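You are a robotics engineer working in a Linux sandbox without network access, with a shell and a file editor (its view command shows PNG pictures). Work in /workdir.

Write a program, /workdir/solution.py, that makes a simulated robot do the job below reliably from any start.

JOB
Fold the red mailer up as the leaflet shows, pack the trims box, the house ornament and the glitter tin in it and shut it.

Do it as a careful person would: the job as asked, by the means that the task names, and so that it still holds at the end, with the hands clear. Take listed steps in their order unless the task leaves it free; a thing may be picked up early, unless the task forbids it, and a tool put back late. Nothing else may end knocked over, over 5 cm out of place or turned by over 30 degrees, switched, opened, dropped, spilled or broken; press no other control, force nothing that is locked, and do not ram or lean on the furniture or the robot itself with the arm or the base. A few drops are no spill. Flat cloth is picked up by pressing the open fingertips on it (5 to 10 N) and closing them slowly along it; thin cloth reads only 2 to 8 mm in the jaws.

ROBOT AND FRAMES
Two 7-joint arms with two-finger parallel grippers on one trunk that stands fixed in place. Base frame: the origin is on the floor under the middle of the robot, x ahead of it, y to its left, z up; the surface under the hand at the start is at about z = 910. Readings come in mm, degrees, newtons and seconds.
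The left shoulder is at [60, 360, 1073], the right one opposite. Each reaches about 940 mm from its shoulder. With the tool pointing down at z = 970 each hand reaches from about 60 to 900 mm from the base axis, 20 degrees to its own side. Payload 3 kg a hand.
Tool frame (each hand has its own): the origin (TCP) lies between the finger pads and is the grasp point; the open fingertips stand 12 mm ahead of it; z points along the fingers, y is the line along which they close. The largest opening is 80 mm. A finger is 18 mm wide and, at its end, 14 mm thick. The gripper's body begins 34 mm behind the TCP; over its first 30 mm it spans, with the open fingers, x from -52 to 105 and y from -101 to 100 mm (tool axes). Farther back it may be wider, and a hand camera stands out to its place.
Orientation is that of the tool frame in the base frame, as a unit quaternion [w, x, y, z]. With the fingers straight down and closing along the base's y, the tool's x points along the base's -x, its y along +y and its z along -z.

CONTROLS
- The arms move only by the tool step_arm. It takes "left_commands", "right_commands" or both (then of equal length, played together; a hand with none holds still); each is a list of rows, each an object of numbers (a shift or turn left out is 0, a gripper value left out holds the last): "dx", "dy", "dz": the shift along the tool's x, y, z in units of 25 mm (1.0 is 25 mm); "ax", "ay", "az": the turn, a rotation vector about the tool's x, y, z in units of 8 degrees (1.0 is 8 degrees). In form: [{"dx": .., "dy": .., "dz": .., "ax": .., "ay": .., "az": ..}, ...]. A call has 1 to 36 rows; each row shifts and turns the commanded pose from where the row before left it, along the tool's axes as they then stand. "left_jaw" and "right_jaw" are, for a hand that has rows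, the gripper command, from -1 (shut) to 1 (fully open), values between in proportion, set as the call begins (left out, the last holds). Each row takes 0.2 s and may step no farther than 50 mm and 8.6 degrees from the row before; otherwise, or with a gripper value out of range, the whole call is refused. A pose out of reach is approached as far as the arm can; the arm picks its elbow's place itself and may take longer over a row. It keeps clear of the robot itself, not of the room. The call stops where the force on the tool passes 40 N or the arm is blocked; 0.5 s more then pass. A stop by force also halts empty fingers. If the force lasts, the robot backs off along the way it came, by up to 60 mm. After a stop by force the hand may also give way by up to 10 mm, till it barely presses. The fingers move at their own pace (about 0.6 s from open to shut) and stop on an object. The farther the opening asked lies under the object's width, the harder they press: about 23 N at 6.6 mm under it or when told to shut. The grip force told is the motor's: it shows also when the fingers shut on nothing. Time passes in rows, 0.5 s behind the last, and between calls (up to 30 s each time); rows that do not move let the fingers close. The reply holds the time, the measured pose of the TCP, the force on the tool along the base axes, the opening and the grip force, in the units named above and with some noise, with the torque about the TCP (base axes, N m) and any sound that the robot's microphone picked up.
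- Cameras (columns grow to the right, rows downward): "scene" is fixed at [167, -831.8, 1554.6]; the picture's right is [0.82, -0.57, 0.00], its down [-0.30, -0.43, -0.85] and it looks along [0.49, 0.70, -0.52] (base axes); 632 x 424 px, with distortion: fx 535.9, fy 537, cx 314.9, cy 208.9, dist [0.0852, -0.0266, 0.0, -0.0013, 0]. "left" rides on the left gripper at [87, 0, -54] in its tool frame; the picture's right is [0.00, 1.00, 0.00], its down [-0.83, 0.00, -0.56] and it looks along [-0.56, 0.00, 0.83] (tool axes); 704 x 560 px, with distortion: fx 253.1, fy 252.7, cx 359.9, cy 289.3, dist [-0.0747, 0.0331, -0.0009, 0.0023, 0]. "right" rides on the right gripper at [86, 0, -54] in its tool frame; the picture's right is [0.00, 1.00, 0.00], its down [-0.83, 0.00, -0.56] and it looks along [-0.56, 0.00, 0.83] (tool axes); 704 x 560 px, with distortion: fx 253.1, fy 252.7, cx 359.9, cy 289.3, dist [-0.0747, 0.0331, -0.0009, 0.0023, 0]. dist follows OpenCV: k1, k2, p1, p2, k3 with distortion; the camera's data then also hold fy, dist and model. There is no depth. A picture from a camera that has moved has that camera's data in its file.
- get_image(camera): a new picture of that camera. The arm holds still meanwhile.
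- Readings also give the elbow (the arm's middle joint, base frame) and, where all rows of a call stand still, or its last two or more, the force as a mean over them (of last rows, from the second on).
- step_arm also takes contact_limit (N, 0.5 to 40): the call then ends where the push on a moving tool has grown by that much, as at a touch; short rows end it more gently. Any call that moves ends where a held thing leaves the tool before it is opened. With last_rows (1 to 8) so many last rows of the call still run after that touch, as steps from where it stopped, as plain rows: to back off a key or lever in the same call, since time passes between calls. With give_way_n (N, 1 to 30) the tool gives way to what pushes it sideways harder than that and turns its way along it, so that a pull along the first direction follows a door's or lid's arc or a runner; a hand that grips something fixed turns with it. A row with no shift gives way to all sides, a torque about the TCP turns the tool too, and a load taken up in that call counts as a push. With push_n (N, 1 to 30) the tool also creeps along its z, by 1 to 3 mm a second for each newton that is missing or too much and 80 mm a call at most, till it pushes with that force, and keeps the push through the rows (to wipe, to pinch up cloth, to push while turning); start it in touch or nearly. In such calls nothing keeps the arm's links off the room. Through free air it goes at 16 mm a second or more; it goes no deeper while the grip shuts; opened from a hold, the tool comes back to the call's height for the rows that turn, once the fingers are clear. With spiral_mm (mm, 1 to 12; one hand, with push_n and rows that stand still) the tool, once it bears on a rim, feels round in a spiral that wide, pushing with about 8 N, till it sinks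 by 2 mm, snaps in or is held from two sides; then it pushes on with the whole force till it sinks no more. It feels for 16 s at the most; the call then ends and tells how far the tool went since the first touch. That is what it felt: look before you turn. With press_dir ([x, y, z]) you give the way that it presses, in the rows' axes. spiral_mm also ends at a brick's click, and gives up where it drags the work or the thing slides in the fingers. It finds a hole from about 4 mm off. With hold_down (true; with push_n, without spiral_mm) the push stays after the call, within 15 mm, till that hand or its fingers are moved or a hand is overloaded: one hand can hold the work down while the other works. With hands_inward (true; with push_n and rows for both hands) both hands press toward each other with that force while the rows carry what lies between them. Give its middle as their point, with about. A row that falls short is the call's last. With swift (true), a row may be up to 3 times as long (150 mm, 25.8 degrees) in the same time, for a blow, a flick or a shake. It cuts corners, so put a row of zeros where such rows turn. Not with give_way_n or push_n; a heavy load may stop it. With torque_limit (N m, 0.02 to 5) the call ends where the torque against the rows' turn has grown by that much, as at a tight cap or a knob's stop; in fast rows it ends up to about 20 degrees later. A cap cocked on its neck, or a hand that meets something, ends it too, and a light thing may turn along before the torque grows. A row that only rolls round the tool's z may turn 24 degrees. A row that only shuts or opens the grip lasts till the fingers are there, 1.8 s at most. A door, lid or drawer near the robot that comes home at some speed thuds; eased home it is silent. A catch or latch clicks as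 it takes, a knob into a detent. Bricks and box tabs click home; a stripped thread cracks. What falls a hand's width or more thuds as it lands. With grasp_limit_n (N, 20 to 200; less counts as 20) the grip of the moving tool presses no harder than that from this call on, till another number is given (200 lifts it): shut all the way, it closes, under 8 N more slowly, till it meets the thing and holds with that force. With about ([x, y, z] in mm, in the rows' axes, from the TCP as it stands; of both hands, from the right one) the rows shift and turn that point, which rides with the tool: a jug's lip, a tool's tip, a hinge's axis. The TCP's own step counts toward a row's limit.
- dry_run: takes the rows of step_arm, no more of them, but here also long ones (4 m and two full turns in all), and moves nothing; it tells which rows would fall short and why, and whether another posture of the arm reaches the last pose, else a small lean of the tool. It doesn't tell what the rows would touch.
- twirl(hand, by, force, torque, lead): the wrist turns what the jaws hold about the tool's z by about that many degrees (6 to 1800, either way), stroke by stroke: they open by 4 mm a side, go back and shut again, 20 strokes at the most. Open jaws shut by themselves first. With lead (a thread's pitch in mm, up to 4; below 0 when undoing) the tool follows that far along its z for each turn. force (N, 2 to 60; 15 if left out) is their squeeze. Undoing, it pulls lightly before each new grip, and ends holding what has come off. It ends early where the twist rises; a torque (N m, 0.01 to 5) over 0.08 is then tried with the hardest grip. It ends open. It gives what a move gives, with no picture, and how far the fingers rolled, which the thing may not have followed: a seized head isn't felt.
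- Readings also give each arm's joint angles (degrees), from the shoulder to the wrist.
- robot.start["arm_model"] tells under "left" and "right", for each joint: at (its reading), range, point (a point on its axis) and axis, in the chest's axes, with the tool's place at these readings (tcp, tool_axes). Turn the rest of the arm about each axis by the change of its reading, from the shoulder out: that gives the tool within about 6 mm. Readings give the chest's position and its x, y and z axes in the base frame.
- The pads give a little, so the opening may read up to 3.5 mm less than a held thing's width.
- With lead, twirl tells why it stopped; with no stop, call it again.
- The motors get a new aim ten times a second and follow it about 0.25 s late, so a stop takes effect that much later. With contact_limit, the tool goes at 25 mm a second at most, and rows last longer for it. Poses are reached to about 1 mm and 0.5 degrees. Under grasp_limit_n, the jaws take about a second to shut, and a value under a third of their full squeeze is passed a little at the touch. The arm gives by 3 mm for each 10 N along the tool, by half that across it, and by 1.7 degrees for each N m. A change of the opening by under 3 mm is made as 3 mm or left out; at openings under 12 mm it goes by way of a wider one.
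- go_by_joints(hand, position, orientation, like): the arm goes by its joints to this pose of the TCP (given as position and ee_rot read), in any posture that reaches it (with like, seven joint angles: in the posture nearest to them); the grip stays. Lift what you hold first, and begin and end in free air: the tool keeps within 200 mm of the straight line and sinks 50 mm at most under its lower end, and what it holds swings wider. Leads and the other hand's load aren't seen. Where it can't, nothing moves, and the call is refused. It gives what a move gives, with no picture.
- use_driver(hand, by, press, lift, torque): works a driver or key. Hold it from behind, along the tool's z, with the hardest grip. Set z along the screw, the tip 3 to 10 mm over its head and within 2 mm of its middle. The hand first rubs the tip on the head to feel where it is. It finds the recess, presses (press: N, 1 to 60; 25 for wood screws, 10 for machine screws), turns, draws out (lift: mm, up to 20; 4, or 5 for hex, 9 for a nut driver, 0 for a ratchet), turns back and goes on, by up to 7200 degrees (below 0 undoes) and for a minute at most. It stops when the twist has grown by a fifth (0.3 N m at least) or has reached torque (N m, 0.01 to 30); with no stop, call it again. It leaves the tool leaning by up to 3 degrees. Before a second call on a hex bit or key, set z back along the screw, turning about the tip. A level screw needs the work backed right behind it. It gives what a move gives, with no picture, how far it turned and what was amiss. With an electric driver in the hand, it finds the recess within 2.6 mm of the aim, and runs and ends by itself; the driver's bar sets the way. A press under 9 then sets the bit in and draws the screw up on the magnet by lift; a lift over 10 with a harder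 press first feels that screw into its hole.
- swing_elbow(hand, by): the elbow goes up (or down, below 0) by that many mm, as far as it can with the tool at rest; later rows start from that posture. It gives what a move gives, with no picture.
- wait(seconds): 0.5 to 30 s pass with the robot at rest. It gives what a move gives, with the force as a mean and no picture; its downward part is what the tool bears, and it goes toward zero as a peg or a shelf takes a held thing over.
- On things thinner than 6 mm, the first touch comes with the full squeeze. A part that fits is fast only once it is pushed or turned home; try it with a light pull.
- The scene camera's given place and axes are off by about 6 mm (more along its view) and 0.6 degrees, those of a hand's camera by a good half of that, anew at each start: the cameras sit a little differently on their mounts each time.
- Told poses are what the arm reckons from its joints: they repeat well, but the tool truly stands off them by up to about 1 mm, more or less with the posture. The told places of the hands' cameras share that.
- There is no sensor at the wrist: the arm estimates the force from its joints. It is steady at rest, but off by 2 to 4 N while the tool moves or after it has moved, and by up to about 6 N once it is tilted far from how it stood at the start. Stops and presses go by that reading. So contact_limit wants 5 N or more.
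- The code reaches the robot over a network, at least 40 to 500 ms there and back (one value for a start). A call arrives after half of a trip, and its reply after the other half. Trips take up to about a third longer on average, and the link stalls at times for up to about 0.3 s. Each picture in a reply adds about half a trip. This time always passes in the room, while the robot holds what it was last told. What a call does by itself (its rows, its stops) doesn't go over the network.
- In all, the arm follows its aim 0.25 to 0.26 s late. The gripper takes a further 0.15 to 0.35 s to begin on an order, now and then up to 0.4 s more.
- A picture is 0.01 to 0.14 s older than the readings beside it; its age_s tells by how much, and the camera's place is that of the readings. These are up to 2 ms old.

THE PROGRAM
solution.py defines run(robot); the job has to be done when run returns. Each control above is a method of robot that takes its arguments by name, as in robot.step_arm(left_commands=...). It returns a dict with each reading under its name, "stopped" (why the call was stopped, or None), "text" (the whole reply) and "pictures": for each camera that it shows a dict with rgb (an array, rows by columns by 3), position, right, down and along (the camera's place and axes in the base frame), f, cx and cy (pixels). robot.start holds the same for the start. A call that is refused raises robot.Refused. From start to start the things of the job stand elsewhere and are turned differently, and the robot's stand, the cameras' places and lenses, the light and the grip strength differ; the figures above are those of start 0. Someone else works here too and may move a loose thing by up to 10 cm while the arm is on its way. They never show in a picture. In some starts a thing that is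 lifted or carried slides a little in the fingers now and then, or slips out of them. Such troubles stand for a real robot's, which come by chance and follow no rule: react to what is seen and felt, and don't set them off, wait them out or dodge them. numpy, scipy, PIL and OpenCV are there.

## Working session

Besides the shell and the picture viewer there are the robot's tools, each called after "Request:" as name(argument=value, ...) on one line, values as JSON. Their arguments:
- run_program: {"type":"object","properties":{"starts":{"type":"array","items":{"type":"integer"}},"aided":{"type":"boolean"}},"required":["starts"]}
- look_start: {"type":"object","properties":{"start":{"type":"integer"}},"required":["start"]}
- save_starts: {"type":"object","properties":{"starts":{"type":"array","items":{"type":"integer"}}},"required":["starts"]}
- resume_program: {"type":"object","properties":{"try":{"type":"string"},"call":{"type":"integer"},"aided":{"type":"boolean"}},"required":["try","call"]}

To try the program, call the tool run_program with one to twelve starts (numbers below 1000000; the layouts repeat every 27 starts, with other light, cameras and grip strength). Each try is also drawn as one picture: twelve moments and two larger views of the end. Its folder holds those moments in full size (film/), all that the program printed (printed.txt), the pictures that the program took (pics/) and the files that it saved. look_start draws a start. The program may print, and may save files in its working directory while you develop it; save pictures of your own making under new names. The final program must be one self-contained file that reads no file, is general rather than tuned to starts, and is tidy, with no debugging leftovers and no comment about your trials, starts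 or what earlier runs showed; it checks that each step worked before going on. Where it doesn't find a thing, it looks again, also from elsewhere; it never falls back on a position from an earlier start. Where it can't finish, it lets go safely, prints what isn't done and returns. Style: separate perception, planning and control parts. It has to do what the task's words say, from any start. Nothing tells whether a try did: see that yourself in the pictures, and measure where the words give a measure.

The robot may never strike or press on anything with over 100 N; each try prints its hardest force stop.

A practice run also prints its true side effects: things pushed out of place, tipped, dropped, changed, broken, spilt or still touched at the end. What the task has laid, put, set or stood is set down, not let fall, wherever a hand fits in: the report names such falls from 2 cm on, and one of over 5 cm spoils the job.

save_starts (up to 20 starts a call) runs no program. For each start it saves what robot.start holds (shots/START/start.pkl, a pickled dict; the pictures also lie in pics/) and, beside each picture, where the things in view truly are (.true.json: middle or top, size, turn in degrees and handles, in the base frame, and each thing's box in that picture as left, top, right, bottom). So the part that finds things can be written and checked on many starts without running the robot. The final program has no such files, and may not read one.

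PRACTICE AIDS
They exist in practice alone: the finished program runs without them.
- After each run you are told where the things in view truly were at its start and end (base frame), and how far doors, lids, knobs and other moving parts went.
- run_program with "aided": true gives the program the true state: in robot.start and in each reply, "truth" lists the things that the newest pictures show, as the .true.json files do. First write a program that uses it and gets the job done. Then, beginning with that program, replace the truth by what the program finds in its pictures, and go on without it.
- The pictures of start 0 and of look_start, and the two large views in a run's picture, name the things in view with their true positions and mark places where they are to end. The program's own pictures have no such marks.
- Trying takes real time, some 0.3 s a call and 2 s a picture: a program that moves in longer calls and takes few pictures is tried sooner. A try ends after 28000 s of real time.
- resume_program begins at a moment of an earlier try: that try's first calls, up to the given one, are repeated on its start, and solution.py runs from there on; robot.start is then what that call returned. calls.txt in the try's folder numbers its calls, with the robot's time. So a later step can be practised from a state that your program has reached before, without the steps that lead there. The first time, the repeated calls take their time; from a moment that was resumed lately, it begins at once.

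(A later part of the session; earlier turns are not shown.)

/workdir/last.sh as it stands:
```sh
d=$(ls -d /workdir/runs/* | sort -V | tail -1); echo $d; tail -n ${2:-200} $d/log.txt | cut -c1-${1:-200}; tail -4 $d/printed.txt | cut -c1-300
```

Request:
resume_program(try="040_start2", call=95, aided=true)

```text
start 2: the program crashed; ended at 252 s after 54 calls; force stops 1, the hardest at 40 N; side effects: mailer left inner is still touched; picture: runs/043_start2/film.png
truly, at the start (base frame, mm): red mailer middle [630.0, 126.0, 911.0], turned -92.0 degrees; trims box middle [798.0, -95.0, 919.0], turned 25.0 degrees; red mailer inside top [634.0, 126.0, 913.0], turned -92.0 degrees; house ornament middle [500.0, -160.0, 919.0], turned -166.0 degrees; glitter tin middle [640.0, -185.0, 919.0], turned -36.0 degrees; red door gable middle [502.0, -350.0, 975.0], turned -135.0 degrees; window wall middle [442.0, -290.0, 949.0], turned -135.0 degrees; window wall middle [472.0, -320.0, 949.0], turned -135.0 degrees; snowy tree middle [565.0, -257.0, 957.0], turned -90.0 degrees; blue window gable middle [531.0, -380.0, 975.0], turned -135.0 degrees; red mailer left front ear middle [546.0, 248.0, 911.0], turned to -0.0 degrees (shut 90.0, open 0.0); red mailer front wall middle [542.0, 129.0, 911.0], turned to 0.0 degrees (shut 90.0, open 0.0); snowy tree middle [618.0, -310.0, 957.0], turned -90.0 degrees; red mailer left outer wall middle [633.0, 259.0, 911.0], turned to -0.0 degrees (shut 90.0, open 0.0); wall holder middle [487.0, -335.0, 919.0], turned -135.0 degrees; red mailer left wall top middle [634.0, 296.0, 911.0], turned to 0.0 degrees (shut 90.0, open 0.0)
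truly, at the end (base frame, mm): red mailer middle [595.0, 129.0, 912.0], turned -88.0 degrees; trims box middle [798.0, -95.0, 919.0], turned 25.0 degrees; red mailer inside top [599.0, 129.0, 913.0], turned -88.0 degrees; house ornament middle [500.0, -160.0, 919.0], turned -166.0 degrees; glitter tin middle [640.0, -185.0, 919.0], turned -36.0 degrees; red mailer left inner wall middle [586.0, 335.0, 911.0], turned to 0.3 degrees (shut 90.0, open 0.0); red mailer left wall top middle [587.0, 298.0, 911.0], turned to -0.3 degrees (shut 90.0, open 0.0); red mailer right back ear middle [667.0, 13.0, 941.0], turned to -1.0 degrees (shut 90.0, open 0.0); red mailer left outer wall middle [589.0, 261.0, 912.0], turned to 0.0 degrees (shut 90.0, open 0.0); red mailer right lid wing middle [701.0, 21.0, 1022.0], turned to 1.0 degrees (shut 90.0, open 0.0); red mailer right wall top middle [602.0, -41.0, 912.0], turned to -0.1 degrees (shut 90.0, open 0.0); red mailer right outer wall middle [600.0, -4.0, 912.0], turned to 0.1 degrees (shut 90.0, open 0.0); red mailer right inner wall middle [603.0, -78.0, 912.0], turned to 0.1 degrees (shut 90.0, open 0.0); red mailer left back ear middle [637.0, 236.0, 950.0], turned to 64.0 degrees (shut 90.0, open 0.0); red mailer left front ear middle [552.0, 228.0, 948.0], turned to 74.7 degrees (shut 90.0, open 0.0); red mailer right front ear middle [538.0, 7.0, 943.0], turned to -0.5 degrees (shut 90.0, open 0.0)
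truly, parts that move: red mailer left front ear turns from 90 (shut) to 0 (open) degrees: -0 at the start, -1.1 to 131.9 on the way, 74.7 at the end; red mailer front wall turns from 90 (shut) to 0 (open) degrees: 0 at the start, 0 to 79.4 on the way, 77.1 at the end; red mailer left outer wall turns from 90 (shut) to 0 (open) degrees: -0 at the start, -0 to 1 on the way, 0 at the end; red mailer left wall top turns from 90 (shut) to 0 (open) degrees: 0 at the start, -0.5 to 0 on the way, -0.3 at the end; red mailer right inner wall turns from 90 (shut) to 0 (open) degrees: 0.7 at the start, 0.1 to 1.9 on the way, 0.1 at the end; red mailer right wall top turns from 90 (shut) to 0 (open) degrees: -0.7 at the start, -0.9 to 1.2 on the way, -0.1 at the end; red mailer right outer wall turns from 90 (shut) to 0 (open) degrees: -0 at the start, -4.1 to 0.3 on the way, 0.1 at the end; red mailer left lid wing turns from 90 (shut) to 0 (open) degrees: 0.3 at the start, -18.3 to 10.4 on the way, -2.9 at the end
Traceback (most recent call last):
  File "solution.py", line 6, in run
    b.go(right=up(b.cmd['right'],60)); s_ears(b,M,'right'); b.angles('left')
                                       ~~~~~~^^^^^^^^^^^^^
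  File "/workdir/seq.py", line 78, in s_ears
    go([P(out(f(e0),90))],**J(36),sync=True); go(P(f(e0)),step=15,say='astride'); go([P(f(e0))]*4,**J(0),check=False,say='pinch')
                                              ~~^^^^^^^^^^^^^^^^^^^^^^^^^^^^^^^^
  File "/workdir/seq.py", line 76, in <lambda>
    s=1 if h=='right' else -1; P=lambda X:M@mirror(X,s); go=lambda X,**o:b.go(**{h:X},**o); J=lambda w:{'j'+h[0]:w}
                                                                         ~~~~^^^^^^^^^^^^^
  File "/workdir/lib.py", line 69, in go
    if s.s['stopped'] and 'contact_limit' not in o: raise RuntimeError(s.s['stopped'])
                                                    ^^^^^^^^^^^^^^^^^^^^^^^^^^^^^^^^^^
RuntimeError: stopped in row 6 (left hand): the force on the tool passed its limit at 40 N (the readings are from after the stop); the commanded pose is now the measured one
```

```bash
cd /workdir; bash last.sh 150
```

```text
/workdir/runs/043_start2
#6 t=177.6 astride l p[658.3 259.7 953.7] e[-0.6 -1.5 -0.4] 0.5 F[-3.7 -1.7 -0.3] w36.1 
#7 t=180.1 pinch l p[659.4 262.4 954.1] e[0.5 1.2 0. ] 0.6 F[ 0.5 -0.6  0.8] w2.8 
#9 t=184.7 90 l p[621.1 217.  970.2] e[ 0.5 -1.4  0.4] 0.3 F[-3.5 -3.2 -0.7] w2.8 
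    bw=66.9 lbe=89.5 llw=-3.0 row=-2.8 [([592.0, 120.0, 913.0], -90.0, 1)]
#11 t=186.8 105 l p[622.6 205.3 969.7] e[ 0.5 -2.3  0.4] 0.3 F[-3.  -1.4  0. ] w2.8 
    bw=66.9 l=-1.6 lbe=104.4 llw=-3.0 row=-3.4 [([593.0, 120.0, 913.0], -90.0, 1)]
#13 t=188.5 112 l p[624.2 200.3 969.2] e[ 0.5 -2.4  0.5] 0.6 F[-3.7 -5.6 -0.1] w2.8 
    bw=66.8 l=-1.6 lbe=111.2 llw=-3.0 riw=1.7 row=-3.9 [([593.0, 120.0, 913.0], -90.0, 1)]
#15 t=190.3 118 l p[626.2 196.1 968.5] e[ 0.7 -2.7  0.5] 0.4 F[-4.9 -5.9 -0.2] w2.8 
    bw=66.6 l=-1.6 lbe=117.3 llw=-3.0 riw=1.9 row=-4.1 [([593.0, 120.0, 913.0], -90.0, 1)]
    l=-1.6 lbe=64.2 llw=-2.9 [([592.0, 121.0, 912.0], -90.0, 0)]
#25 t=204.8 astride l p[535.4 243.9 965.2] e[ 0.1 -0.  -0.3] 0.3 F[-3.3  0.1 -0.2] w35.6 
#26 t=206.9 pinch l p[536.3 243.4 966.3] e[ 1.  -0.5  0.8] 0.5 F[ 1.4 -2.3  0.3] w2.8 
#28 t=210.7 90 l p[555.5 216.7 969.7] e[ 1.8 -0.6  1.1] 0.5 F[-1.  -0.9  4. ] w2.8 
    bw=66.2 fw=79.4 lbe=64.1 lfe=89.7 [([591.0, 121.0, 912.0], -89.0, 0)]
#30 t=213.2 125 l p[550.  199.3 968.8] e[ 1.2 -1.2  1.1] 0.7 F[ 3.  -0.4  4. ] w2.8 
    bw=66.2 fw=79.1 lbe=64.1 lfe=124.9 [([591.0, 121.0, 912.0], -89.0, 0)]
#32 t=215.0 132 l p[547.8 196.9 968.5] e[ 1.1 -0.8  1.1] 0.9 F[ 1.5 -0.7  2.2] w2.8 
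    bw=66.2 fw=78.6 lbe=64.1 lfe=130.3 [([591.0, 121.0, 912.0], -89.0, 0)]
#34 t=216.8 138 l p[545.1 196.  968.7] e[0.5 0.5 1.7] 1.8 F[ 1.4 -0.2  5. ] w3.7 
    bw=66.2 fw=75.9 lbe=64.1 lfe=131.8 [([591.0, 121.0, 912.0], -89.0, 0)]
    fw=77.1 lbe=64.1 lfe=74.9 llw=-2.9 [([591.0, 121.0, 912.0], -89.0, 0)]
#47 t=243.6 press l p[587.5 322.1 926.9] e[ 4.   0.3 -3. ] 0.7 F[ 1.2 -1.9 23.5] w59.8 
    lbe=64.1 lfe=74.9 [([590.0, 121.0, 912.0], -90.0, 0)]
#54 t=252.0 astride r p[672.8 -29.9 965.6] e[ 11.5 -13.9  11.5] 2.9 F[0.1 2.8 1.1] w36.3 STOP stopped in row 6 (left hand): the force on the tool pass
  File "/workdir/lib.py", line 69, in go
    if s.s['stopped'] and 'contact_limit' not in o: raise RuntimeError(s.s['stopped'])
                                                    ^^^^^^^^^^^^^^^^^^^^^^^^^^^^^^^^^^
RuntimeError: stopped in row 6 (left hand): the force on the tool passed its limit at 40 N (the readings are from after the stop); the commanded pose is now the measured one
```

```bash
cd /workdir; ls; cat lib.py
```

```text
__pycache__
dv.py
geo.py
last.sh
lib.py
mock.py
mont.py
pics
runs
seq.py
shots
solution.py
start0
t1.py
t2.py
view
import numpy as np, time, json, pickle, os, sys
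from scipy.spatial.transform import Rotation as Rot
np.set_printoptions(precision=1,suppress=True,linewidth=200)
A=lambda *a: np.array(a,float)
def q2R(q): return Rot.from_quat([q[1],q[2],q[3],q[0]]).as_matrix()
def rot(axis,deg): 
    axis=np.asarray(axis,float); return Rot.from_rotvec(axis/np.linalg.norm(axis)*np.radians(deg)).as_matrix()
Rx=lambda a:rot([1,0,0],a); Ry=lambda a:rot([0,1,0],a); Rz=lambda a:rot([0,0,1],a)
DOWN=np.diag([-1.,1,-1])
def T(p=(0,0,0),R=np.eye(3)):
    M=np.eye(4); M[:3,:3]=R; M[:3,3]=p; return M
def inv(M): return T(-M[:3,:3].T@M[:3,3],M[:3,:3].T)
def ang(Ra,Rb): return np.degrees(np.linalg.norm(Rot.from_matrix(Ra.T@Rb).as_rotvec()))
def interp(a,b,step=40,turn=7.5):
    rv=Rot.from_matrix(a[:3,:3].T@b[:3,:3]).as_rotvec(); d=b[:3,3]-a[:3,3]
    n=int(max(1,np.ceil(np.linalg.norm(d)/step-1e-6),np.ceil(np.degrees(np.linalg.norm(rv))/turn-1e-6)))
    return [T(a[:3,3]+d*k/n,a[:3,:3]@Rot.from_rotvec(rv*k/n).as_matrix()) for k in range(1,n+1)]
def split(R,h):
    """lean (rotation vector) and azimuth of the camera, unwrapped into the wrist's range"""
    z=R[:,2]; ax=np.cross([0,0,-1.],z); n=np.linalg.norm(ax); sw=ax/max(n,1e-9)*np.arctan2(n,-z[2])
    x=Rot.from_rotvec(-sw).apply(R[:,0]); az=np.degrees(np.arctan2(x[1],x[0])); lo=(-70 if h=='left' else -290)-60*z[1]
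    return sw,(az-lo)%360+lo
def path(a,b,h,step=40,turn=7.5):
    if ang(a[:3,:3],b[:3,:3])<25: return interp(a,b,step,turn)
    (s0,a0),(s1,a1)=split(a[:3,:3],h),split(b[:3,:3],h); d=b[:3,3]-a[:3,3]
    n=int(np.ceil(max(np.linalg.norm(d)/step,(abs(a1-a0)+np.degrees(np.linalg.norm(s1-s0)))/turn)))
    return [T(a[:3,3]+d*k,Rot.from_rotvec(s0+(s1-s0)*k).as_matrix()@lean(a0+(a1-a0)*k)) for k in np.arange(1,n+1)/n]
def row(a,b):
    d=a[:3,:3].T@(b[:3,3]-a[:3,3])/25; r=np.degrees(Rot.from_matrix(a[:3,:3].T@b[:3,:3]).as_rotvec())/8
    return dict(zip(['dx','dy','dz','ax','ay','az'],map(float,np.r_[d,r])))
_log=[]
def log(*a):
    if not _log: _log.append(open('log.txt','w'))
    print(*a,file=_log[0],flush=True)
class Bot:
    def __init__(s,robot):
        s.r=robot; s.s=robot.start; s.cmd={h:s.pose(h) for h in ('left','right')}; s.tr={}; s.note(s.s); s.n=0; s.save('first')
    def note(s,r):
        for t in r.get('truth') or []: s.tr[t['name']]=t
        s.last=r.get('truth') or []
    def save(s,n): pickle.dump({**{k:v for k,v in s.s.items() if k!='pictures'},'truth':list(s.tr.values())},open(n+'.pkl','wb'))
    def pose(s,h): return T(s.s[h+'_position'],q2R(s.s[h+'_ee_rot']))
    def force(s,h): return np.array(s.s[h+'_force'])
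    def go(s,left=None,right=None,step=40,turn=7.5,jl=None,jr=None,say=None,sync=False,check=True,**o):
        P={}
        for h,w in (('left',left),('right',right)):
            if w is None: continue
            if isinstance(w,np.ndarray) and w.ndim==2: w=[w]
            cur=s.cmd[h]; P[h]=[]
            for x in w: P[h]+=path(cur,x,h,step,turn); cur=x
        n=max(map(len,P.values()))
        for h in P: P[h]+= [P[h][-1]]*(n-len(P[h]))
        for i in range(0,n,36):
            kw=dict(o)
            for h in P:
                seq=[s.cmd[h]]+P[h][i:i+36]; kw[h+'_commands']=[row(a,b) for a,b in zip(seq,seq[1:])]; s.cmd[h]=seq[-1]
            if check:
                d=s.r.dry_run(**{k:v for k,v in kw.items() if k.endswith('_commands')}); s.n+=1
                if d['text']!='every row is in reach': log('DRY',say,d['text'])
                if d['text']!='every row is in reach': raise RuntimeError('reach')
            if jl is not None: kw['left_jaw']=jl/40-1
            if jr is not None: kw['right_jaw']=jr/40-1
            s.s=s.r.step_arm(**kw); s.note(s.s); s.n+=1; s.save('st%03d'%s.n)
            extra=[l for l in s.s['text'].split('\n') if not l.startswith(('stops so','t:','left_','right_','chest','left joints','right joints','truth'))]
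            if say is not None or s.s['stopped'] or extra:
                log(f"#{s.n} t={s.s['t']} {say}",*[f"{h[0]} p{s.pose(h)[:3,3]} e{s.pose(h)[:3,3]-s.cmd[h][:3,3]} {ang(s.pose(h)[:3,:3],s.cmd[h][:3,:3]):.1f} F{s.force(h)} w{s.s[h+'_gripper_width']}" for h in P],'STOP' if s.s['stopped'] else '',*[e[:90] for e in extra if 'by as much as was asked' not in e])
            if s.s['stopped'] or sync:
                for h in P: s.cmd[h]=s.pose(h)
                if s.s['stopped'] and 'contact_limit' not in o: raise RuntimeError(s.s['stopped'])
                if s.s['stopped']: break
        return s.s['stopped']
    def pic(s,cam):
        r=s.r.get_image(camera=cam); s.note(r); s.n+=1; return r['pictures'][cam]
    def mailer(s):
        m=s.tr['red mailer']; return T([m['centre'][0],m['centre'][1],910],Rz(m['yaw']))
    def angles(s,cam=None):
        if cam: s.pic(cam)
        log('   ',' '.join(sorted(''.join(w[0] for w in t['name'][11:].split())+'='+str(t['now']) for t in s.last if 'now' in t and 'mailer' in t['name'] and abs(t['now'])>1.5)),[(t['centre'],t['yaw'],t['tilt']) for t in s.last if t['name']=='red mailer'])
def tool(tip,z,x,at=(0,0,12)):
    """tool pose with point `at` (tool frame) at tip, z along z, x near x"""
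    z=np.array(z,float); z/=np.linalg.norm(z); x=np.array(x,float); x-=z*(x@z); x/=np.linalg.norm(x)
    R=np.c_[x,np.cross(z,x),z]; return T(np.array(tip,float)-R@np.array(at,float),R)
def up(M,d): return T([0,0,d])@M

def lean(psi,a=0,b=0):
    c,s=np.cos(np.radians(psi)),np.sin(np.radians(psi))
    return np.array([[c,s,0],[s,-c,0],[0,0,-1]])@Ry(-a)@Rx(b)
def at(p,R,pt=(0,0,12)): return T(np.array(p,float)-R@np.array(pt,float),R)
def mv(M,d): return T(d)@M
def pdir(H,d): return [float(x) for x in H[:3,:3].T@np.array(d,float)]
def press(b,h,H,n=28,jaw=None,high=50):
    b.go(**{h:[up(H,high),up(H,3)]},**({'j'+h[0]:jaw} if jaw is not None else {}))
    o=dict(push_n=n,press_dir=pdir(H,[0,0,-1]),hold_down=True,check=False)
    b.go(**{h:[b.cmd[h]]*6},**o)
    f=b.force(h)[:2]
    b.go(**{h:[mv(b.cmd[h],np.r_[f*.3,0])]*2},say='press',**o)
    return np.r_[f*.3,0]
def unpress(b,h,back=(0,0,0),d=20):
    for i in range(3):
        try: return b.go(**{h:[mv(b.cmd[h],A(0,0,9)-back),mv(b.cmd[h],A(0,0,d+9)-back)]},step=3,check=False,sync=True)
        except RuntimeError: back=A(0,0,0)
def touch(b,h,d=A(0,0,-1),depth=10,lim=7):
    b.go(**{h:mv(b.cmd[h],d*depth)},step=1,contact_limit=lim,check=False)
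    return b.pose(h)
def bite(b,h,P,inward,path,n=8,normal=None,sink=.5):
    """P: pose with the pad 4 mm off the edge, on the table; path: (inward, up) offsets. returns dz, edge offset"""
    b.go(**{h:[up(P,20),up(P,4)]}); C=touch(b,h); dz=C[2,3]-P[2,3]; P=up(P,dz)
    b.go(**{h:[P]*2},check=False)
    o=dict(push_n=n,press_dir=pdir(P,inward if normal is None else normal),check=False)
    b.go(**{h:[up(P,-sink*min(1,k/6)) for k in range(1,11)]},**o); log(inv(P)@b.pose(h)@[0,0,0,1]); E=b.pose(h); d0=(E-P)[:3,3]@inward; f0=b.force(h)
    b.go(**{h:[mv(P,A(0,0,z-sink)+inward*f) for f,z in path]},**o); d1=(b.pose(h)-P)[:3,3]@inward-path[-1][0]
    log('bite dz %.1f edge %.1f top %.1f'%(dz,d0,d1),f0,b.force(h)); b.angles()
    b.go(**{h:[mv(b.cmd[h],-inward*(path[-1][0]+12))]},step=3,check=False,sync=True); b.angles()
    b.go(**{h:mv(P,inward*(min(d0,d1)-5))},step=8,check=False)
    return dz,d0-4,d1-4
def swing(L,angles): return [(L-L*np.cos(np.radians(t)),L*np.sin(np.radians(t))) for t in angles]
def mirror(P,s=-1): return P if s>0 else np.diag([-1.,1,1,1])@P@np.diag([1.,-1,1,1])
def about(c,R): c=np.array(c,float); return T(c-R@c,R)
```

```bash
cd /workdir; cat seq.py; cat solution.py; cat mock.py; cat last.sh
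```

```text
from lib import *
def arc(th,L,ov,push):
    """(out, up) of the pad's lower edge relative to the hinge for a panel of length L at angle th"""
    a=np.radians(th)
    if th<=90: return L*np.cos(a)+1.5*np.sin(a)-push, 1.5+L*np.sin(a)-1.5*np.cos(a)-ov
    return (L-ov)*np.cos(a)+1.5*np.sin(a), 1.5+(L-ov)*np.sin(a)-1.5*np.cos(a)
def front(th,ov,push,u=80):
    o,z=arc(th,66.5,ov,push); return at([u,-54.1-o,z],lean(np.interp(th,[35,60],[3,0]),25,3),(9,40,12))
def back(th,ov,push,u=109):
    o,z=arc(th,158.5,ov,push); return at([u,54.1+o,z],lean(np.interp(th,[35,60],[-25,0]),np.interp(th,[35,60],[14,27]),-3),(9,-40,12))
HF=at([-58,25,3],lean(-90,-15),(-9,0,12))
def s_front(b,M):
    V=M[:3,1]; F=lambda *a:M@front(*a)
    b.go(left=up(M@HF,120),right=up(F(0,-.8,-5),60),say='above')
    k=press(b,'left',M@HF,30); b.pic('right')
    dz,d,d1=bite(b,'right',F(0,-.8,-4),V,swing(66.5,np.r_[1:16:1.5,16:31:2]),n=12)
    F=lambda *a:mv(M@front(*a),A(0,0,dz)+V*(d1-1.5))
    b.go(right=F(10,10,2.5),step=1.5,say='in'); b.angles()
    b.go(right=[F(t,10,np.interp(t,[25,50],[2.5,0])) for t in np.r_[11:30:2,30:61:3]],say='60'); b.angles()
    b.go(right=[F(t,np.interp(t,[60,90],[10,12]),0) for t in np.arange(60,136,5)],say='135'); b.angles()
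    for t in (140,143,146): b.go(right=[F(t,12,0)]*3,say=str(t)); b.angles()
    b.go(right=[F(t,12,-3) for t in np.arange(140,64,-5)],say='back'); b.angles()
    b.go(right=mv(b.cmd['right'],A(0,0,80)+M[:3,0]*60))
    unpress(b,'left',k); b.pic('right'); b.angles()
def s_move(b,M,N):
    G=at([40,-62,48],lean(0,0,9),(0,0,0))
    b.go(left=at([480,330,1120],DOWN)); b.go(right=[up(M@G,70),M@G],jr=36,say='at wall')
    b.go(right=[b.cmd['right']]*4,jr=0,check=False,say='grip')
    b.go(right=N@G,step=10,turn=3,say='moved'); b.go(right=[b.cmd['right']]*3,jr=30,check=False); b.go(right=up(N@G,90)); b.pic('right'); b.angles()
def wallgrip(u,phi=81,deep=1.5,psi=0):
    t=np.radians(phi); s=32.5+deep
    return at([u,-54.1-s*np.cos(t),1.5+s*np.sin(t)],Rx(90-phi)@lean(psi),(0,0,0))
def blank(roll,pitch,s=1): return about([239*s,0,0],Ry(roll*s))@about([0,-54.1,0],Rx(pitch))
def lidf(fold): return about([0,54.1,1.5],Rx(fold))
def wing(phi=0,lag=0,chi=5,v=183):
    c=np.radians(chi); return about([86.7,0,1.5],Ry(-phi))@about([0,v,1.5],Rx(-lag))@tool([113,v,1.5],[-np.cos(c),-np.sin(c),0],[0,1,0],(0,0,0))
HB=at([30,-12,3],lean(-90,2,0),(9,0,12))
def s_back(b,M):
    U=M[:3,0]; G=wallgrip(30); W=lambda roll,pitch,fold,*a:M@blank(roll,pitch)@lidf(fold)@mirror(wing(*a))
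    out=lambda P,d:P@T([0,0,-d])
    b.go(right=[up(M@G,70),M@G],left=out(W(26,-11,0,0,-47,-10,165),70),jr=36,jl=80,say='at wall',sync=True)
    b.go(right=[M@G]*4,jr=0,check=False,say='grip')
    b.go(right=[M@blank(26*k,5*k)@G for k in np.linspace(.1,1,10)],say='roll'); b.pic('left'); b.angles(); log(b.tr['red mailer left lid wing']['centre'],W(26,-11,0,0,-47,-10,165)@[0,0,0,1])
    b.go(left=W(26,-11,0,0,-47,-10,165),step=10,say='astride'); b.angles()
    K=np.linspace(0,1,16)[1:]
    b.go(right=[M@blank(26-26*k,5+5*k)@G for k in K],left=[W(26-26*k,-11+43*k,10*k,10*k,-47+47*k,-10+15*k,165+18*k) for k in K],say='unroll'); b.angles()
    b.go(left=[b.cmd['left']]*4,jl=0,check=False,say='pinch'); b.angles()
    if b.s['left_gripper_width']<1.5: raise RuntimeError('no pinch')
    b.go(right=[b.cmd['right']]*3,jr=50,check=False); b.go(right=b.cmd['right']@T([0,0,-70])); b.angles()
    H=lambda g:mv(M@HB,(M@blank(0,g)@[30,-3,3,1]-M@[30,-3,3,1])[:3])
    b.go(right=[up(H(32),60),up(H(32),2)],jr=60,say='at base')
    b.go(right=[up(H(32-32*k),1) for k in K],left=[W(0,32-32*k,10+46*k,10) for k in K],say='down'); b.angles()
    k=press(b,'right',M@HB,25,high=2); b.angles()
    b.go(left=[W(0,0,t,10) for t in np.arange(58,77,3)],say='76'); b.angles()
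    b.go(left=[W(0,0,t,10) for t in np.arange(73,54,-3)],say='ease')
    s_back2(b,M,k)
out=lambda P,d:P@T([0,0,-d])
def s_back2(b,M,k):
    U=M[:3,0]; unpress(b,'right',k,90)
    R=lambda t:M@mirror(rod(t))
    b.go(right=up(M@HS,70)); k=press(b,'right',M@HS,25,jaw=60)
    b.go(left=R(55),step=12,jl=80,say='open'); b.angles()
    for t0,t1 in ((58,100),(100,136),(136,140),(140,144)): b.go(left=[R(t) for t in np.arange(t0,t1+1,3 if t1<137 else 2)],say=str(t1)); b.angles('scene')
    b.go(left=[R(t) for t in np.arange(140,63,-6)],say='back')
    b.go(left=mv(b.cmd['left'],-U*70),sync=True); b.angles('scene')
    return k
def rod(th,r=121):
    t=np.radians(th); R=Ry(-9)@Rx(min(th,90))@wing()[:3,:3]
    return at([116,54.1+r*np.cos(t)+1.5*np.sin(t),1.5+r*np.sin(t)-1.5*np.cos(t)],R,(-9,40,0))
HS=at([205,0,3],lean(0,15),(9,0,12))
def earf(e): return about([94.9,0,1.5],Ry(-e))
def fear(e,w=80): return about([0,-54.1,1.5],Rx(-w))@earf(e)@tool([124,-107,1.5],[0,1,0],[-1,0,0],(0,0,0))
def bear(e,w=68,a=36):
    c,s=np.cos(np.radians(a)),np.sin(np.radians(a)); return lidf(w)@earf(e)@tool([137,100,1.5],[-s,-c,0],[c,-s,0],(0,0,0))
def s_ears(b,M,h):
    s=1 if h=='right' else -1; P=lambda X:M@mirror(X,s); go=lambda X,**o:b.go(**{h:X},**o); J=lambda w:{'j'+h[0]:w}
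    for f,e0,steps in((bear,0,(90,105,112,118)),(fear,22,(90,125,132,138))):
        go([P(out(f(e0),90))],**J(36),sync=True); go(P(f(e0)),step=15,say='astride'); go([P(f(e0))]*4,**J(0),check=False,say='pinch')
        if b.s[h+'_gripper_width']<1.5: raise RuntimeError('no pinch')
        for e1 in steps: go([P(f(e)) for e in np.linspace(e0,e1,int((e1-e0)/6)+2)[1:]],say=str(e1)); b.angles(); e0=e1
        go([P(f(e)) for e in np.linspace(e0,e0*.58,8)]); go([b.cmd[h]]*3,**J(24),check=False); go(out(b.cmd[h],60)); b.angles('scene')
import sys; sys.path.insert(0,'/workdir')
from seq import *
def run(robot):
    b=Bot(robot); M=T([590,123,910],Rz(-89)); b.go(left=mv(b.cmd['left'],A(0,40,40))); s_ears(b,M,'left')
    unpress(b,'right',d=90); b.go(left=up(M@mirror(HS),90),jl=60); press(b,'left',M@mirror(HS),25); b.angles('left'); M=b.mailer()
    b.go(right=up(b.cmd['right'],60)); s_ears(b,M,'right'); b.angles('left')
"""kinematic stand-in: python3 mock.py [state.pkl]  (state saved by Bot.save)"""
import sys,os,pickle,runpy,glob
sys.path.insert(0,'/workdir')
from geo import *
class Mock:
    class Refused(Exception): pass
    def __init__(s,st):
        s.start=st; s.st=dict(st); s.q={h:np.array(st[h+'_joint angles'],float) for h in ARM}; s.P={h:T(st[h+'_position'],q2R(st[h+'_ee_rot'])) for h in ARM}; s.n=0
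    def dry_run(s,**k): return {'text':'every row is in reach'}
    def get_image(s,camera): return {'pictures':{camera:None},'truth':s.start.get('truth')}
    def wait(s,**k): return s.st
    def step_arm(s,**k):
        s.n+=1; st=s.st=dict(s.st); st.update(text='',stopped=None)
        for h in ARM:
            bad=[]; m=999
            for i,r in enumerate(k.get(h+'_commands',[])):
                g=lambda n:r.get(n,0)
                s.P[h]=s.P[h]@T(A(g('dx'),g('dy'),g('dz'))*25,Rot.from_rotvec(np.radians(A(g('ax'),g('ay'),g('az'))*8)).as_matrix())
                s.q[h],ok=ARM[h].ik(s.P[h],s.q[h],it=9); m=min(m,ARM[h].margin(s.q[h]))
                if not ok: bad.append(i)
            if bad or m<5: print('call',s.n,h,'BAD rows' if bad else 'tight',bad[:4],s.q[h].round(),s.P[h][:3,3])
            st[h+'_position']=s.P[h][:3,3]; x=Rot.from_matrix(s.P[h][:3,:3]).as_quat(); st[h+'_ee_rot']=[x[3],*x[:3]]; st[h+'_joint angles']=s.q[h]
            if h+'_jaw' in k: st[h+'_gripper_width']=max(2.8,(k[h+'_jaw']+1)*40)
        return st
f=sys.argv[1] if len(sys.argv)>1 else max(glob.glob('/workdir/runs/*/first.pkl'),key=os.path.getmtime)
os.chdir('/tmp'); m=Mock(pickle.load(open(f,'rb'))); runpy.run_path('/workdir/solution.py')['run'](m); print('ok',m.n,'calls')
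d=$(ls -d /workdir/runs/* | sort -V | tail -1); echo $d; tail -n ${2:-200} $d/log.txt | cut -c1-${1:-200}; tail -4 $d/printed.txt | cut -c1-300
```

```bash
cd /workdir; cat geo.py; cat t2.py; cat dv.py; cat mont.py
```

```text
"""dev only: blank model, hand model, arm kinematics"""
import numpy as np, pickle, cv2
from scipy.spatial import ConvexHull
from lib import *
def mir(P): return [(-u,v) for u,v in P]
def flip(P): return [(u,-v) for u,v in P]
EAR=[(94.9,56),(143,56),(143,104.5),(118,118.5),(94.9,120)]
WING=[(86.7,125),(105,130),(122,141),(135,154),(144,168),(144,200),(89,220),(86.7,220)]
PAN={'base':(None,None,None,[(-98.3,-54.1),(98.3,-54.1),(98.3,54.1),(-98.3,54.1)]),
 'fw':('base',(0,-54.1),(-1,0),[(-94.9,-54.1),(94.9,-54.1),(94.9,-120.6),(-94.9,-120.6)]),
 'bw':('base',(0,54.1),(1,0),[(-94.9,54.1),(94.9,54.1),(94.9,122.1),(-94.9,122.1)]),
 'l':('bw',(0,122.1),(1,0),[(-86.7,122.1),(86.7,122.1),(86.7,226),(-86.7,226)]),
 'tf':('l',(0,226),(1,0),[(-82,226),(82,226),(82,270),(76,281),(65,287),(-65,287),(-76,281),(-82,270)])}
for s,n in ((1,'r'),(-1,'l')):
    f=(lambda P:P) if s>0 else mir
    PAN[n+'fe']=('fw',(s*94.9,0),(0,-s),f(flip(EAR))); PAN[n+'be']=('bw',(s*94.9,0),(0,-s),f(EAR))
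    PAN[n+'lw']=('l',(s*86.7,0),(0,-s),f(WING))
    PAN[n+'ow']=('base',(s*98.3,0),(0,-s),f([(98.3,-54.3),(166.2,-54.3),(166.2,54.3),(98.3,54.3)]))
    PAN[n+'wt']=(n+'ow',(s*166.2,0),(0,-s),f([(166.2,-51),(173.1,-51),(173.1,51),(166.2,51)]))
    PAN[n+'iw']=(n+'wt',(s*173.1,0),(0,-s),f([(173.1,-50.5),(239,-47),(239,47),(173.1,50.5)]))
def frames(ang):
    F={'base':np.eye(4)}
    for n,(p,h,ax,_) in PAN.items():
        if p: 
            c=A(h[0],h[1],1.5); R=rot([ax[0],ax[1],0],ang.get(n,0)); F[n]=F[p]@T(c-R@c,R)
    return F
def _samp(P,d=3.):
    P=np.array(P,float); o=[]
    for a,b in zip(P,np.roll(P,-1,0)):
        n=int(np.linalg.norm(b-a)/2)+1; o+=[a+(b-a)*k/n for k in range(n)]
    g=np.stack(np.meshgrid(np.arange(P[:,0].min(),P[:,0].max(),d),np.arange(P[:,1].min(),P[:,1].max(),d)),-1).reshape(-1,2)
    g=[x for x in g if cv2.pointPolygonTest(P.astype(np.float32),tuple(map(float,x)),False)>0]
    Q=np.array(o+g); return np.c_[Q,np.full(len(Q),1.5),np.ones(len(Q))].T
SAMP={n:_samp(v[3]) for n,v in PAN.items()}
def boxp(x,y,z): return [(a,b,c) for a in x for b in y for c in z]
def cyl(r,z,c=(0,0)): return [(c[0]+r*np.cos(a),c[1]+r*np.sin(a),k) for a in np.arange(0,6.28,.5236) for k in z]
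def hull(P): 
    P=np.array(P,float); return P,np.unique(ConvexHull(P).equations.round(5),axis=0)
FIX={'body':hull(boxp((-32,32),(-101,101),(-45,-85))+boxp((-22,22),(-101,101),(-34,))+boxp((-32,32),(-70,70),(-100,))),
 'cam':hull([(x,y,z) for x,z in((97,-46),(106,-60),(77,-59),(85,-82),(30,-70),(30,-100)) for y in(-22,22)]),
 'l7':hull(cyl(46,(-100,-160))),'pilot':hull(boxp((-90,-30),(-25,25),(-110,-150)))}
from functools import lru_cache
@lru_cache(None)
def hand(w):
    H=dict(FIX)
    for s,n in((1,'f+'),(-1,'f-')):
        H[n]=hull(boxp((-9,9),(s*w/2,s*(w/2+14)),(12,-8))); H[n+'b']=hull(boxp((-9,9),(s*w/2,s*(w/2+14)),(-8,))+boxp((-10.5,10.5),(s*(w/2+2),s*(w/2+26)),(-34,)))
    return H
def clear(M,w,ang,skip=(),table=True):
    """M: tool pose in mailer frame; returns {(part,panel):distance} for close pairs"""
    F=frames(ang); Mi=inv(M); out={}
    for n,S in SAMP.items():
        Q=(Mi@F[n]@S)
        for h,(P,E) in hand(w).items():
            d=(E@Q).max(0).min()-1.5
            if (h,n) not in skip and not (h[0]=='f' and ('f',n) in skip): out[(h,n)]=d
    if table:
        for h,(P,E) in hand(w).items():
            if ('f','table') in skip and h[0]=='f': continue
            out[(h,'table')]=(P@M[2,:3]).min()+M[2,3]
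    return out
def worst(c,k=3,lim=15): return ' '.join(f'{a}/{b}:{d:.0f}' for (a,b),d in sorted(c.items(),key=lambda x:x[1])[:k] if d<lim)
def handhand(Ma,wa,Mb,wb):
    best=1e9
    for X,wx,Y,wy in((Ma,wa,Mb,wb),(Mb,wb,Ma,wa)):
        Q=inv(Y)@X@cloud(wx)
        for h,(P,E) in hand(wy).items(): best=min(best,(E@Q).max(0).min())
    return best
@lru_cache(None)
def cloud(w):
    o=[]
    for h,(P,E) in hand(w).items():
        for i in range(len(P)):
            for j in range(i):
                for t in np.linspace(0,1,5): o.append(P[i]*t+P[j]*(1-t))
    o=np.unique(np.round(np.array(o)/3)*3,axis=0); return np.c_[o,np.ones(len(o))].T
_st=pickle.load(open('/workdir/shots/2/start.pkl','rb'))
class Arm:
    def __init__(s,h,st=_st):
        m=st['arm_model'][h]; s.h=h; s.q0=np.array(m['at']); s.rng=np.array(m['range']); c=np.array(st['chest position'])
        s.p=np.array(m['point'])+c; s.a=np.array(m['axis']); s.a/=np.linalg.norm(s.a,axis=1)[:,None]
        U,_,V=np.linalg.svd(np.array(m['tool_axes']).T); s.M=T(np.array(m['tcp'])+c,U@V)
        s.K=[np.array([[0,-a[2],a[1]],[a[2],0,-a[0]],[-a[1],a[0],0]]) for a in s.a]
    def fk(s,q):
        R=np.eye(3); t=np.zeros(3); P=[];Ax=[]
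        for i,d in enumerate(np.radians(q-s.q0)):
            P.append(R@s.p[i]+t); Ax.append(R@s.a[i]); K=s.K[i]; r=np.eye(3)+np.sin(d)*K+(1-np.cos(d))*K@K
            t=t+R@(s.p[i]-r@s.p[i]); R=R@r
        return T(t,R)@s.M,np.array(P),np.array(Ax)
    def ik(s,M,q=None,pref=None,it=60):
        q=(s.q0 if q is None else q).copy(); mid=s.rng.mean(1) 
        for k in range(it):
            C,P,Ax=s.fk(q); e=np.r_[(M[:3,3]-C[:3,3])/300,Rot.from_matrix(M[:3,:3]@C[:3,:3].T).as_rotvec()]
            n=np.linalg.norm(e)
            if n<1e-3 and k>it//3: break
            J=np.r_[np.cross(Ax,C[:3,3]-P).T/300,Ax.T]; Ji=J.T@np.linalg.inv(J@J.T+1e-3*np.eye(6))
            g=np.radians((np.clip(q,s.rng[:,0]+25,s.rng[:,1]-25)-q))*.5; g[2]+=-np.radians(q[2])*.05
            dq=Ji@(e*min(1,.4/n))+(np.eye(7)-Ji@J)@g*(k<it*.7)
            q=np.clip(q+np.degrees(dq),s.rng[:,0],s.rng[:,1])
        return q,n<5e-3
    def margin(s,q): return np.minimum(q-s.rng[:,0],s.rng[:,1]-q).min()
    def solve(s,M,q=None):
        best=None
        for q7 in ([None] if q is not None else [-150,-45,60]):
            q0=q if q is not None else np.r_[s.q0[:6],q7]
            x,ok=s.ik(M,q0)
            if ok and(best is None or s.margin(x)>s.margin(best)): best=x
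        return best
ARM={h:Arm(h) for h in('left','right')}
def lean(psi,a=0,b=0):
    """hand pointing down, camera towards azimuth psi, then the hand's top leans a deg towards the camera side and b deg towards tool +y"""
    c,s=np.cos(np.radians(psi)),np.sin(np.radians(psi))
    return np.array([[c,s,0],[s,-c,0],[0,0,-1]])@Ry(-a)@Rx(b)
def at(p,R,pt=(0,0,12)): return T(np.array(p,float)-R@np.array(pt,float),R)
def draw(ang,hands,views=((0,90),(-90,0),(0,0),(-50,30)),out='view/a.png',s=1.0):
    F=frames(ang); ims=[]
    for az,el in views:
        V=Rx(-(90-el))@Rz(-az); im=np.full((420,520,3),255,np.uint8)
        pr=lambda P:((np.array(P)-[0,30,70])@V.T)[:,:2]*[s,-s]+[260,210]
        for n,v in PAN.items():
            P=np.array([F[n]@[u,w,1.5,1] for u,w in v[3]])[:,:3]; cv2.polylines(im,[pr(P).astype(int)],True,(0,0,200),1)
        for M,w in hands:
            for h,(P,E) in hand(w).items(): cv2.polylines(im,[cv2.convexHull(pr(P@M[:3,:3].T+M[:3,3]).astype(np.int32))],True,(90,60,0),1)
        ims.append(im)
    from mont import mont; mont(ims,out,2)
if __name__=='__main__':
    for h in ARM: print(ARM[h].fk(np.array(_st[h+'_joint angles']))[0][:3,3],_st[h+'_position'])
    print(lean(180).round(2), lean(180,20).round(2), lean(180,0,20).round(2))
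    print(ARM['right'].solve(at([620,-50,915],lean(270))))
    draw(dict(fw=80,bw=80,rfe=70,rbe=60,low=50,lwt=30,liw=30,rlw=40,tf=30),[(at([120,20,30],lean(0,30)),20)])
from geo import *
from seq import *
def bear(e,w,a,u,v):
    c,s=np.cos(np.radians(a)),np.sin(np.radians(a)); return lidf(w)@earf(e)@tool([u,v,1.5],[-s,-c,0],[c,-s,0],(0,0,0))
for a,u,v in((34,137,98),(34,137,102),(30,140,100),(37,136,102)):
  for w in(70,78):
    print(a,u,v,w,end=': ')
    for e in (0,90,105,114):
        c=clear(bear(e,w,a,u,v),3 if e else 36,dict(fw=80,bw=w,rbe=e)); print(worst({k:v for k,v in c.items() if k[0][0]!='f'},2,25),end=' | ')
    print()
import json,cv2,numpy as np
from mont import mont
def load(path):
    p=json.load(open(path+'.json')); p={k:(np.array(v,float) if isinstance(v,list) else v) for k,v in p.items()}
    p['rgb']=cv2.imread(path+'.png')[:,:,::-1].copy(); return p
def project(p,P):
    d=np.asarray(P,float)-p['position']
    z=d@p['along']; z=np.where(z>1,z,np.nan); x=d@p['right']/z; y=d@p['down']/z
    k1,k2,p1,p2,k3=p['dist']; r2=x*x+y*y; g=1+k1*r2+k2*r2*r2+k3*r2**3
    xd=x*g+2*p1*x*y+p2*(r2+2*x*x); yd=y*g+p1*(r2+2*y*y)+2*p2*x*y
    return np.stack([p['cx']+p['f']*xd,p['cy']+p['fy']*yd],-1)
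def ortho(p,c,yaw,ur,vr,z,s=2):
    u=np.arange(ur[0]*s,ur[1]*s)/s; v=np.arange(vr[1]*s,vr[0]*s,-1)/s
    U,V=np.meshgrid(u,v); a=np.radians(yaw)
    P=np.stack([c[0]+U*np.cos(a)-V*np.sin(a),c[1]+U*np.sin(a)+V*np.cos(a),np.full(U.shape,z)],-1)
    m=np.nan_to_num(project(p,P),nan=-1).astype(np.float32)
    return cv2.remap(p['rgb'],m[...,0],m[...,1],cv2.INTER_CUBIC)[:,:,::-1].copy()
def grid(im,ur,vr,s,step=20):
    for u in range(int(np.ceil(ur[0]/step))*step,ur[1],step):
        x=int((u-ur[0])*s); im[::4,x]=(255,255,0); cv2.putText(im,str(u),(x+1,12),0,0.4,(0,255,255),1)
    for v in range(int(np.ceil(vr[0]/step))*step+step,vr[1],step):
        y=int((vr[1]-v)*s); im[y,::4]=(255,255,0); cv2.putText(im,str(v),(0,y-2),0,0.4,(0,255,255),1)
    return im
import sys,cv2,numpy as np
def mont(files,out,cols,scale=1.0,labels=None):
    ims=[cv2.imread(f) if isinstance(f,str) else f for f in files]
    h=max(i.shape[0] for i in ims); w=max(i.shape[1] for i in ims)
    rows=(len(ims)+cols-1)//cols
    M=np.zeros((rows*h,cols*w,3),np.uint8)
    for k,i in enumerate(ims):
        i=i.copy()
        if labels: cv2.putText(i,str(labels[k]),(5,25),0,0.8,(0,255,255),2)
        M[(k//cols)*h:(k//cols)*h+i.shape[0],(k%cols)*w:(k%cols)*w+i.shape[1]]=i
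    M=cv2.resize(M,None,fx=scale,fy=scale,interpolation=cv2.INTER_AREA if scale<1 else cv2.INTER_CUBIC)
    cv2.imwrite(out,M)
```

```bash
cd /workdir; ./last.sh 220 80; ls runs/043_start2 runs/043_start2/film runs/043_start2/pics | grep -v pkl | head -60
```

```text
runs/043_start2:
calls.txt
film
film.png
log.txt
pics
printed.txt
solution.py

runs/043_start2/film:
00_164s.png
01_175s.png
02_185s.png
03_195s.png
04_197s.png
05_211s.png
06_211s.png
07_223s.png
08_226s.png
09_238s.png
10_252s.png
11_252s.png

runs/043_start2/pics:
150_scene.json
150_scene.png
171_scene.json
171_scene.png
180_left.json
180_left.pngbash: ./last.sh: Permission denied
```

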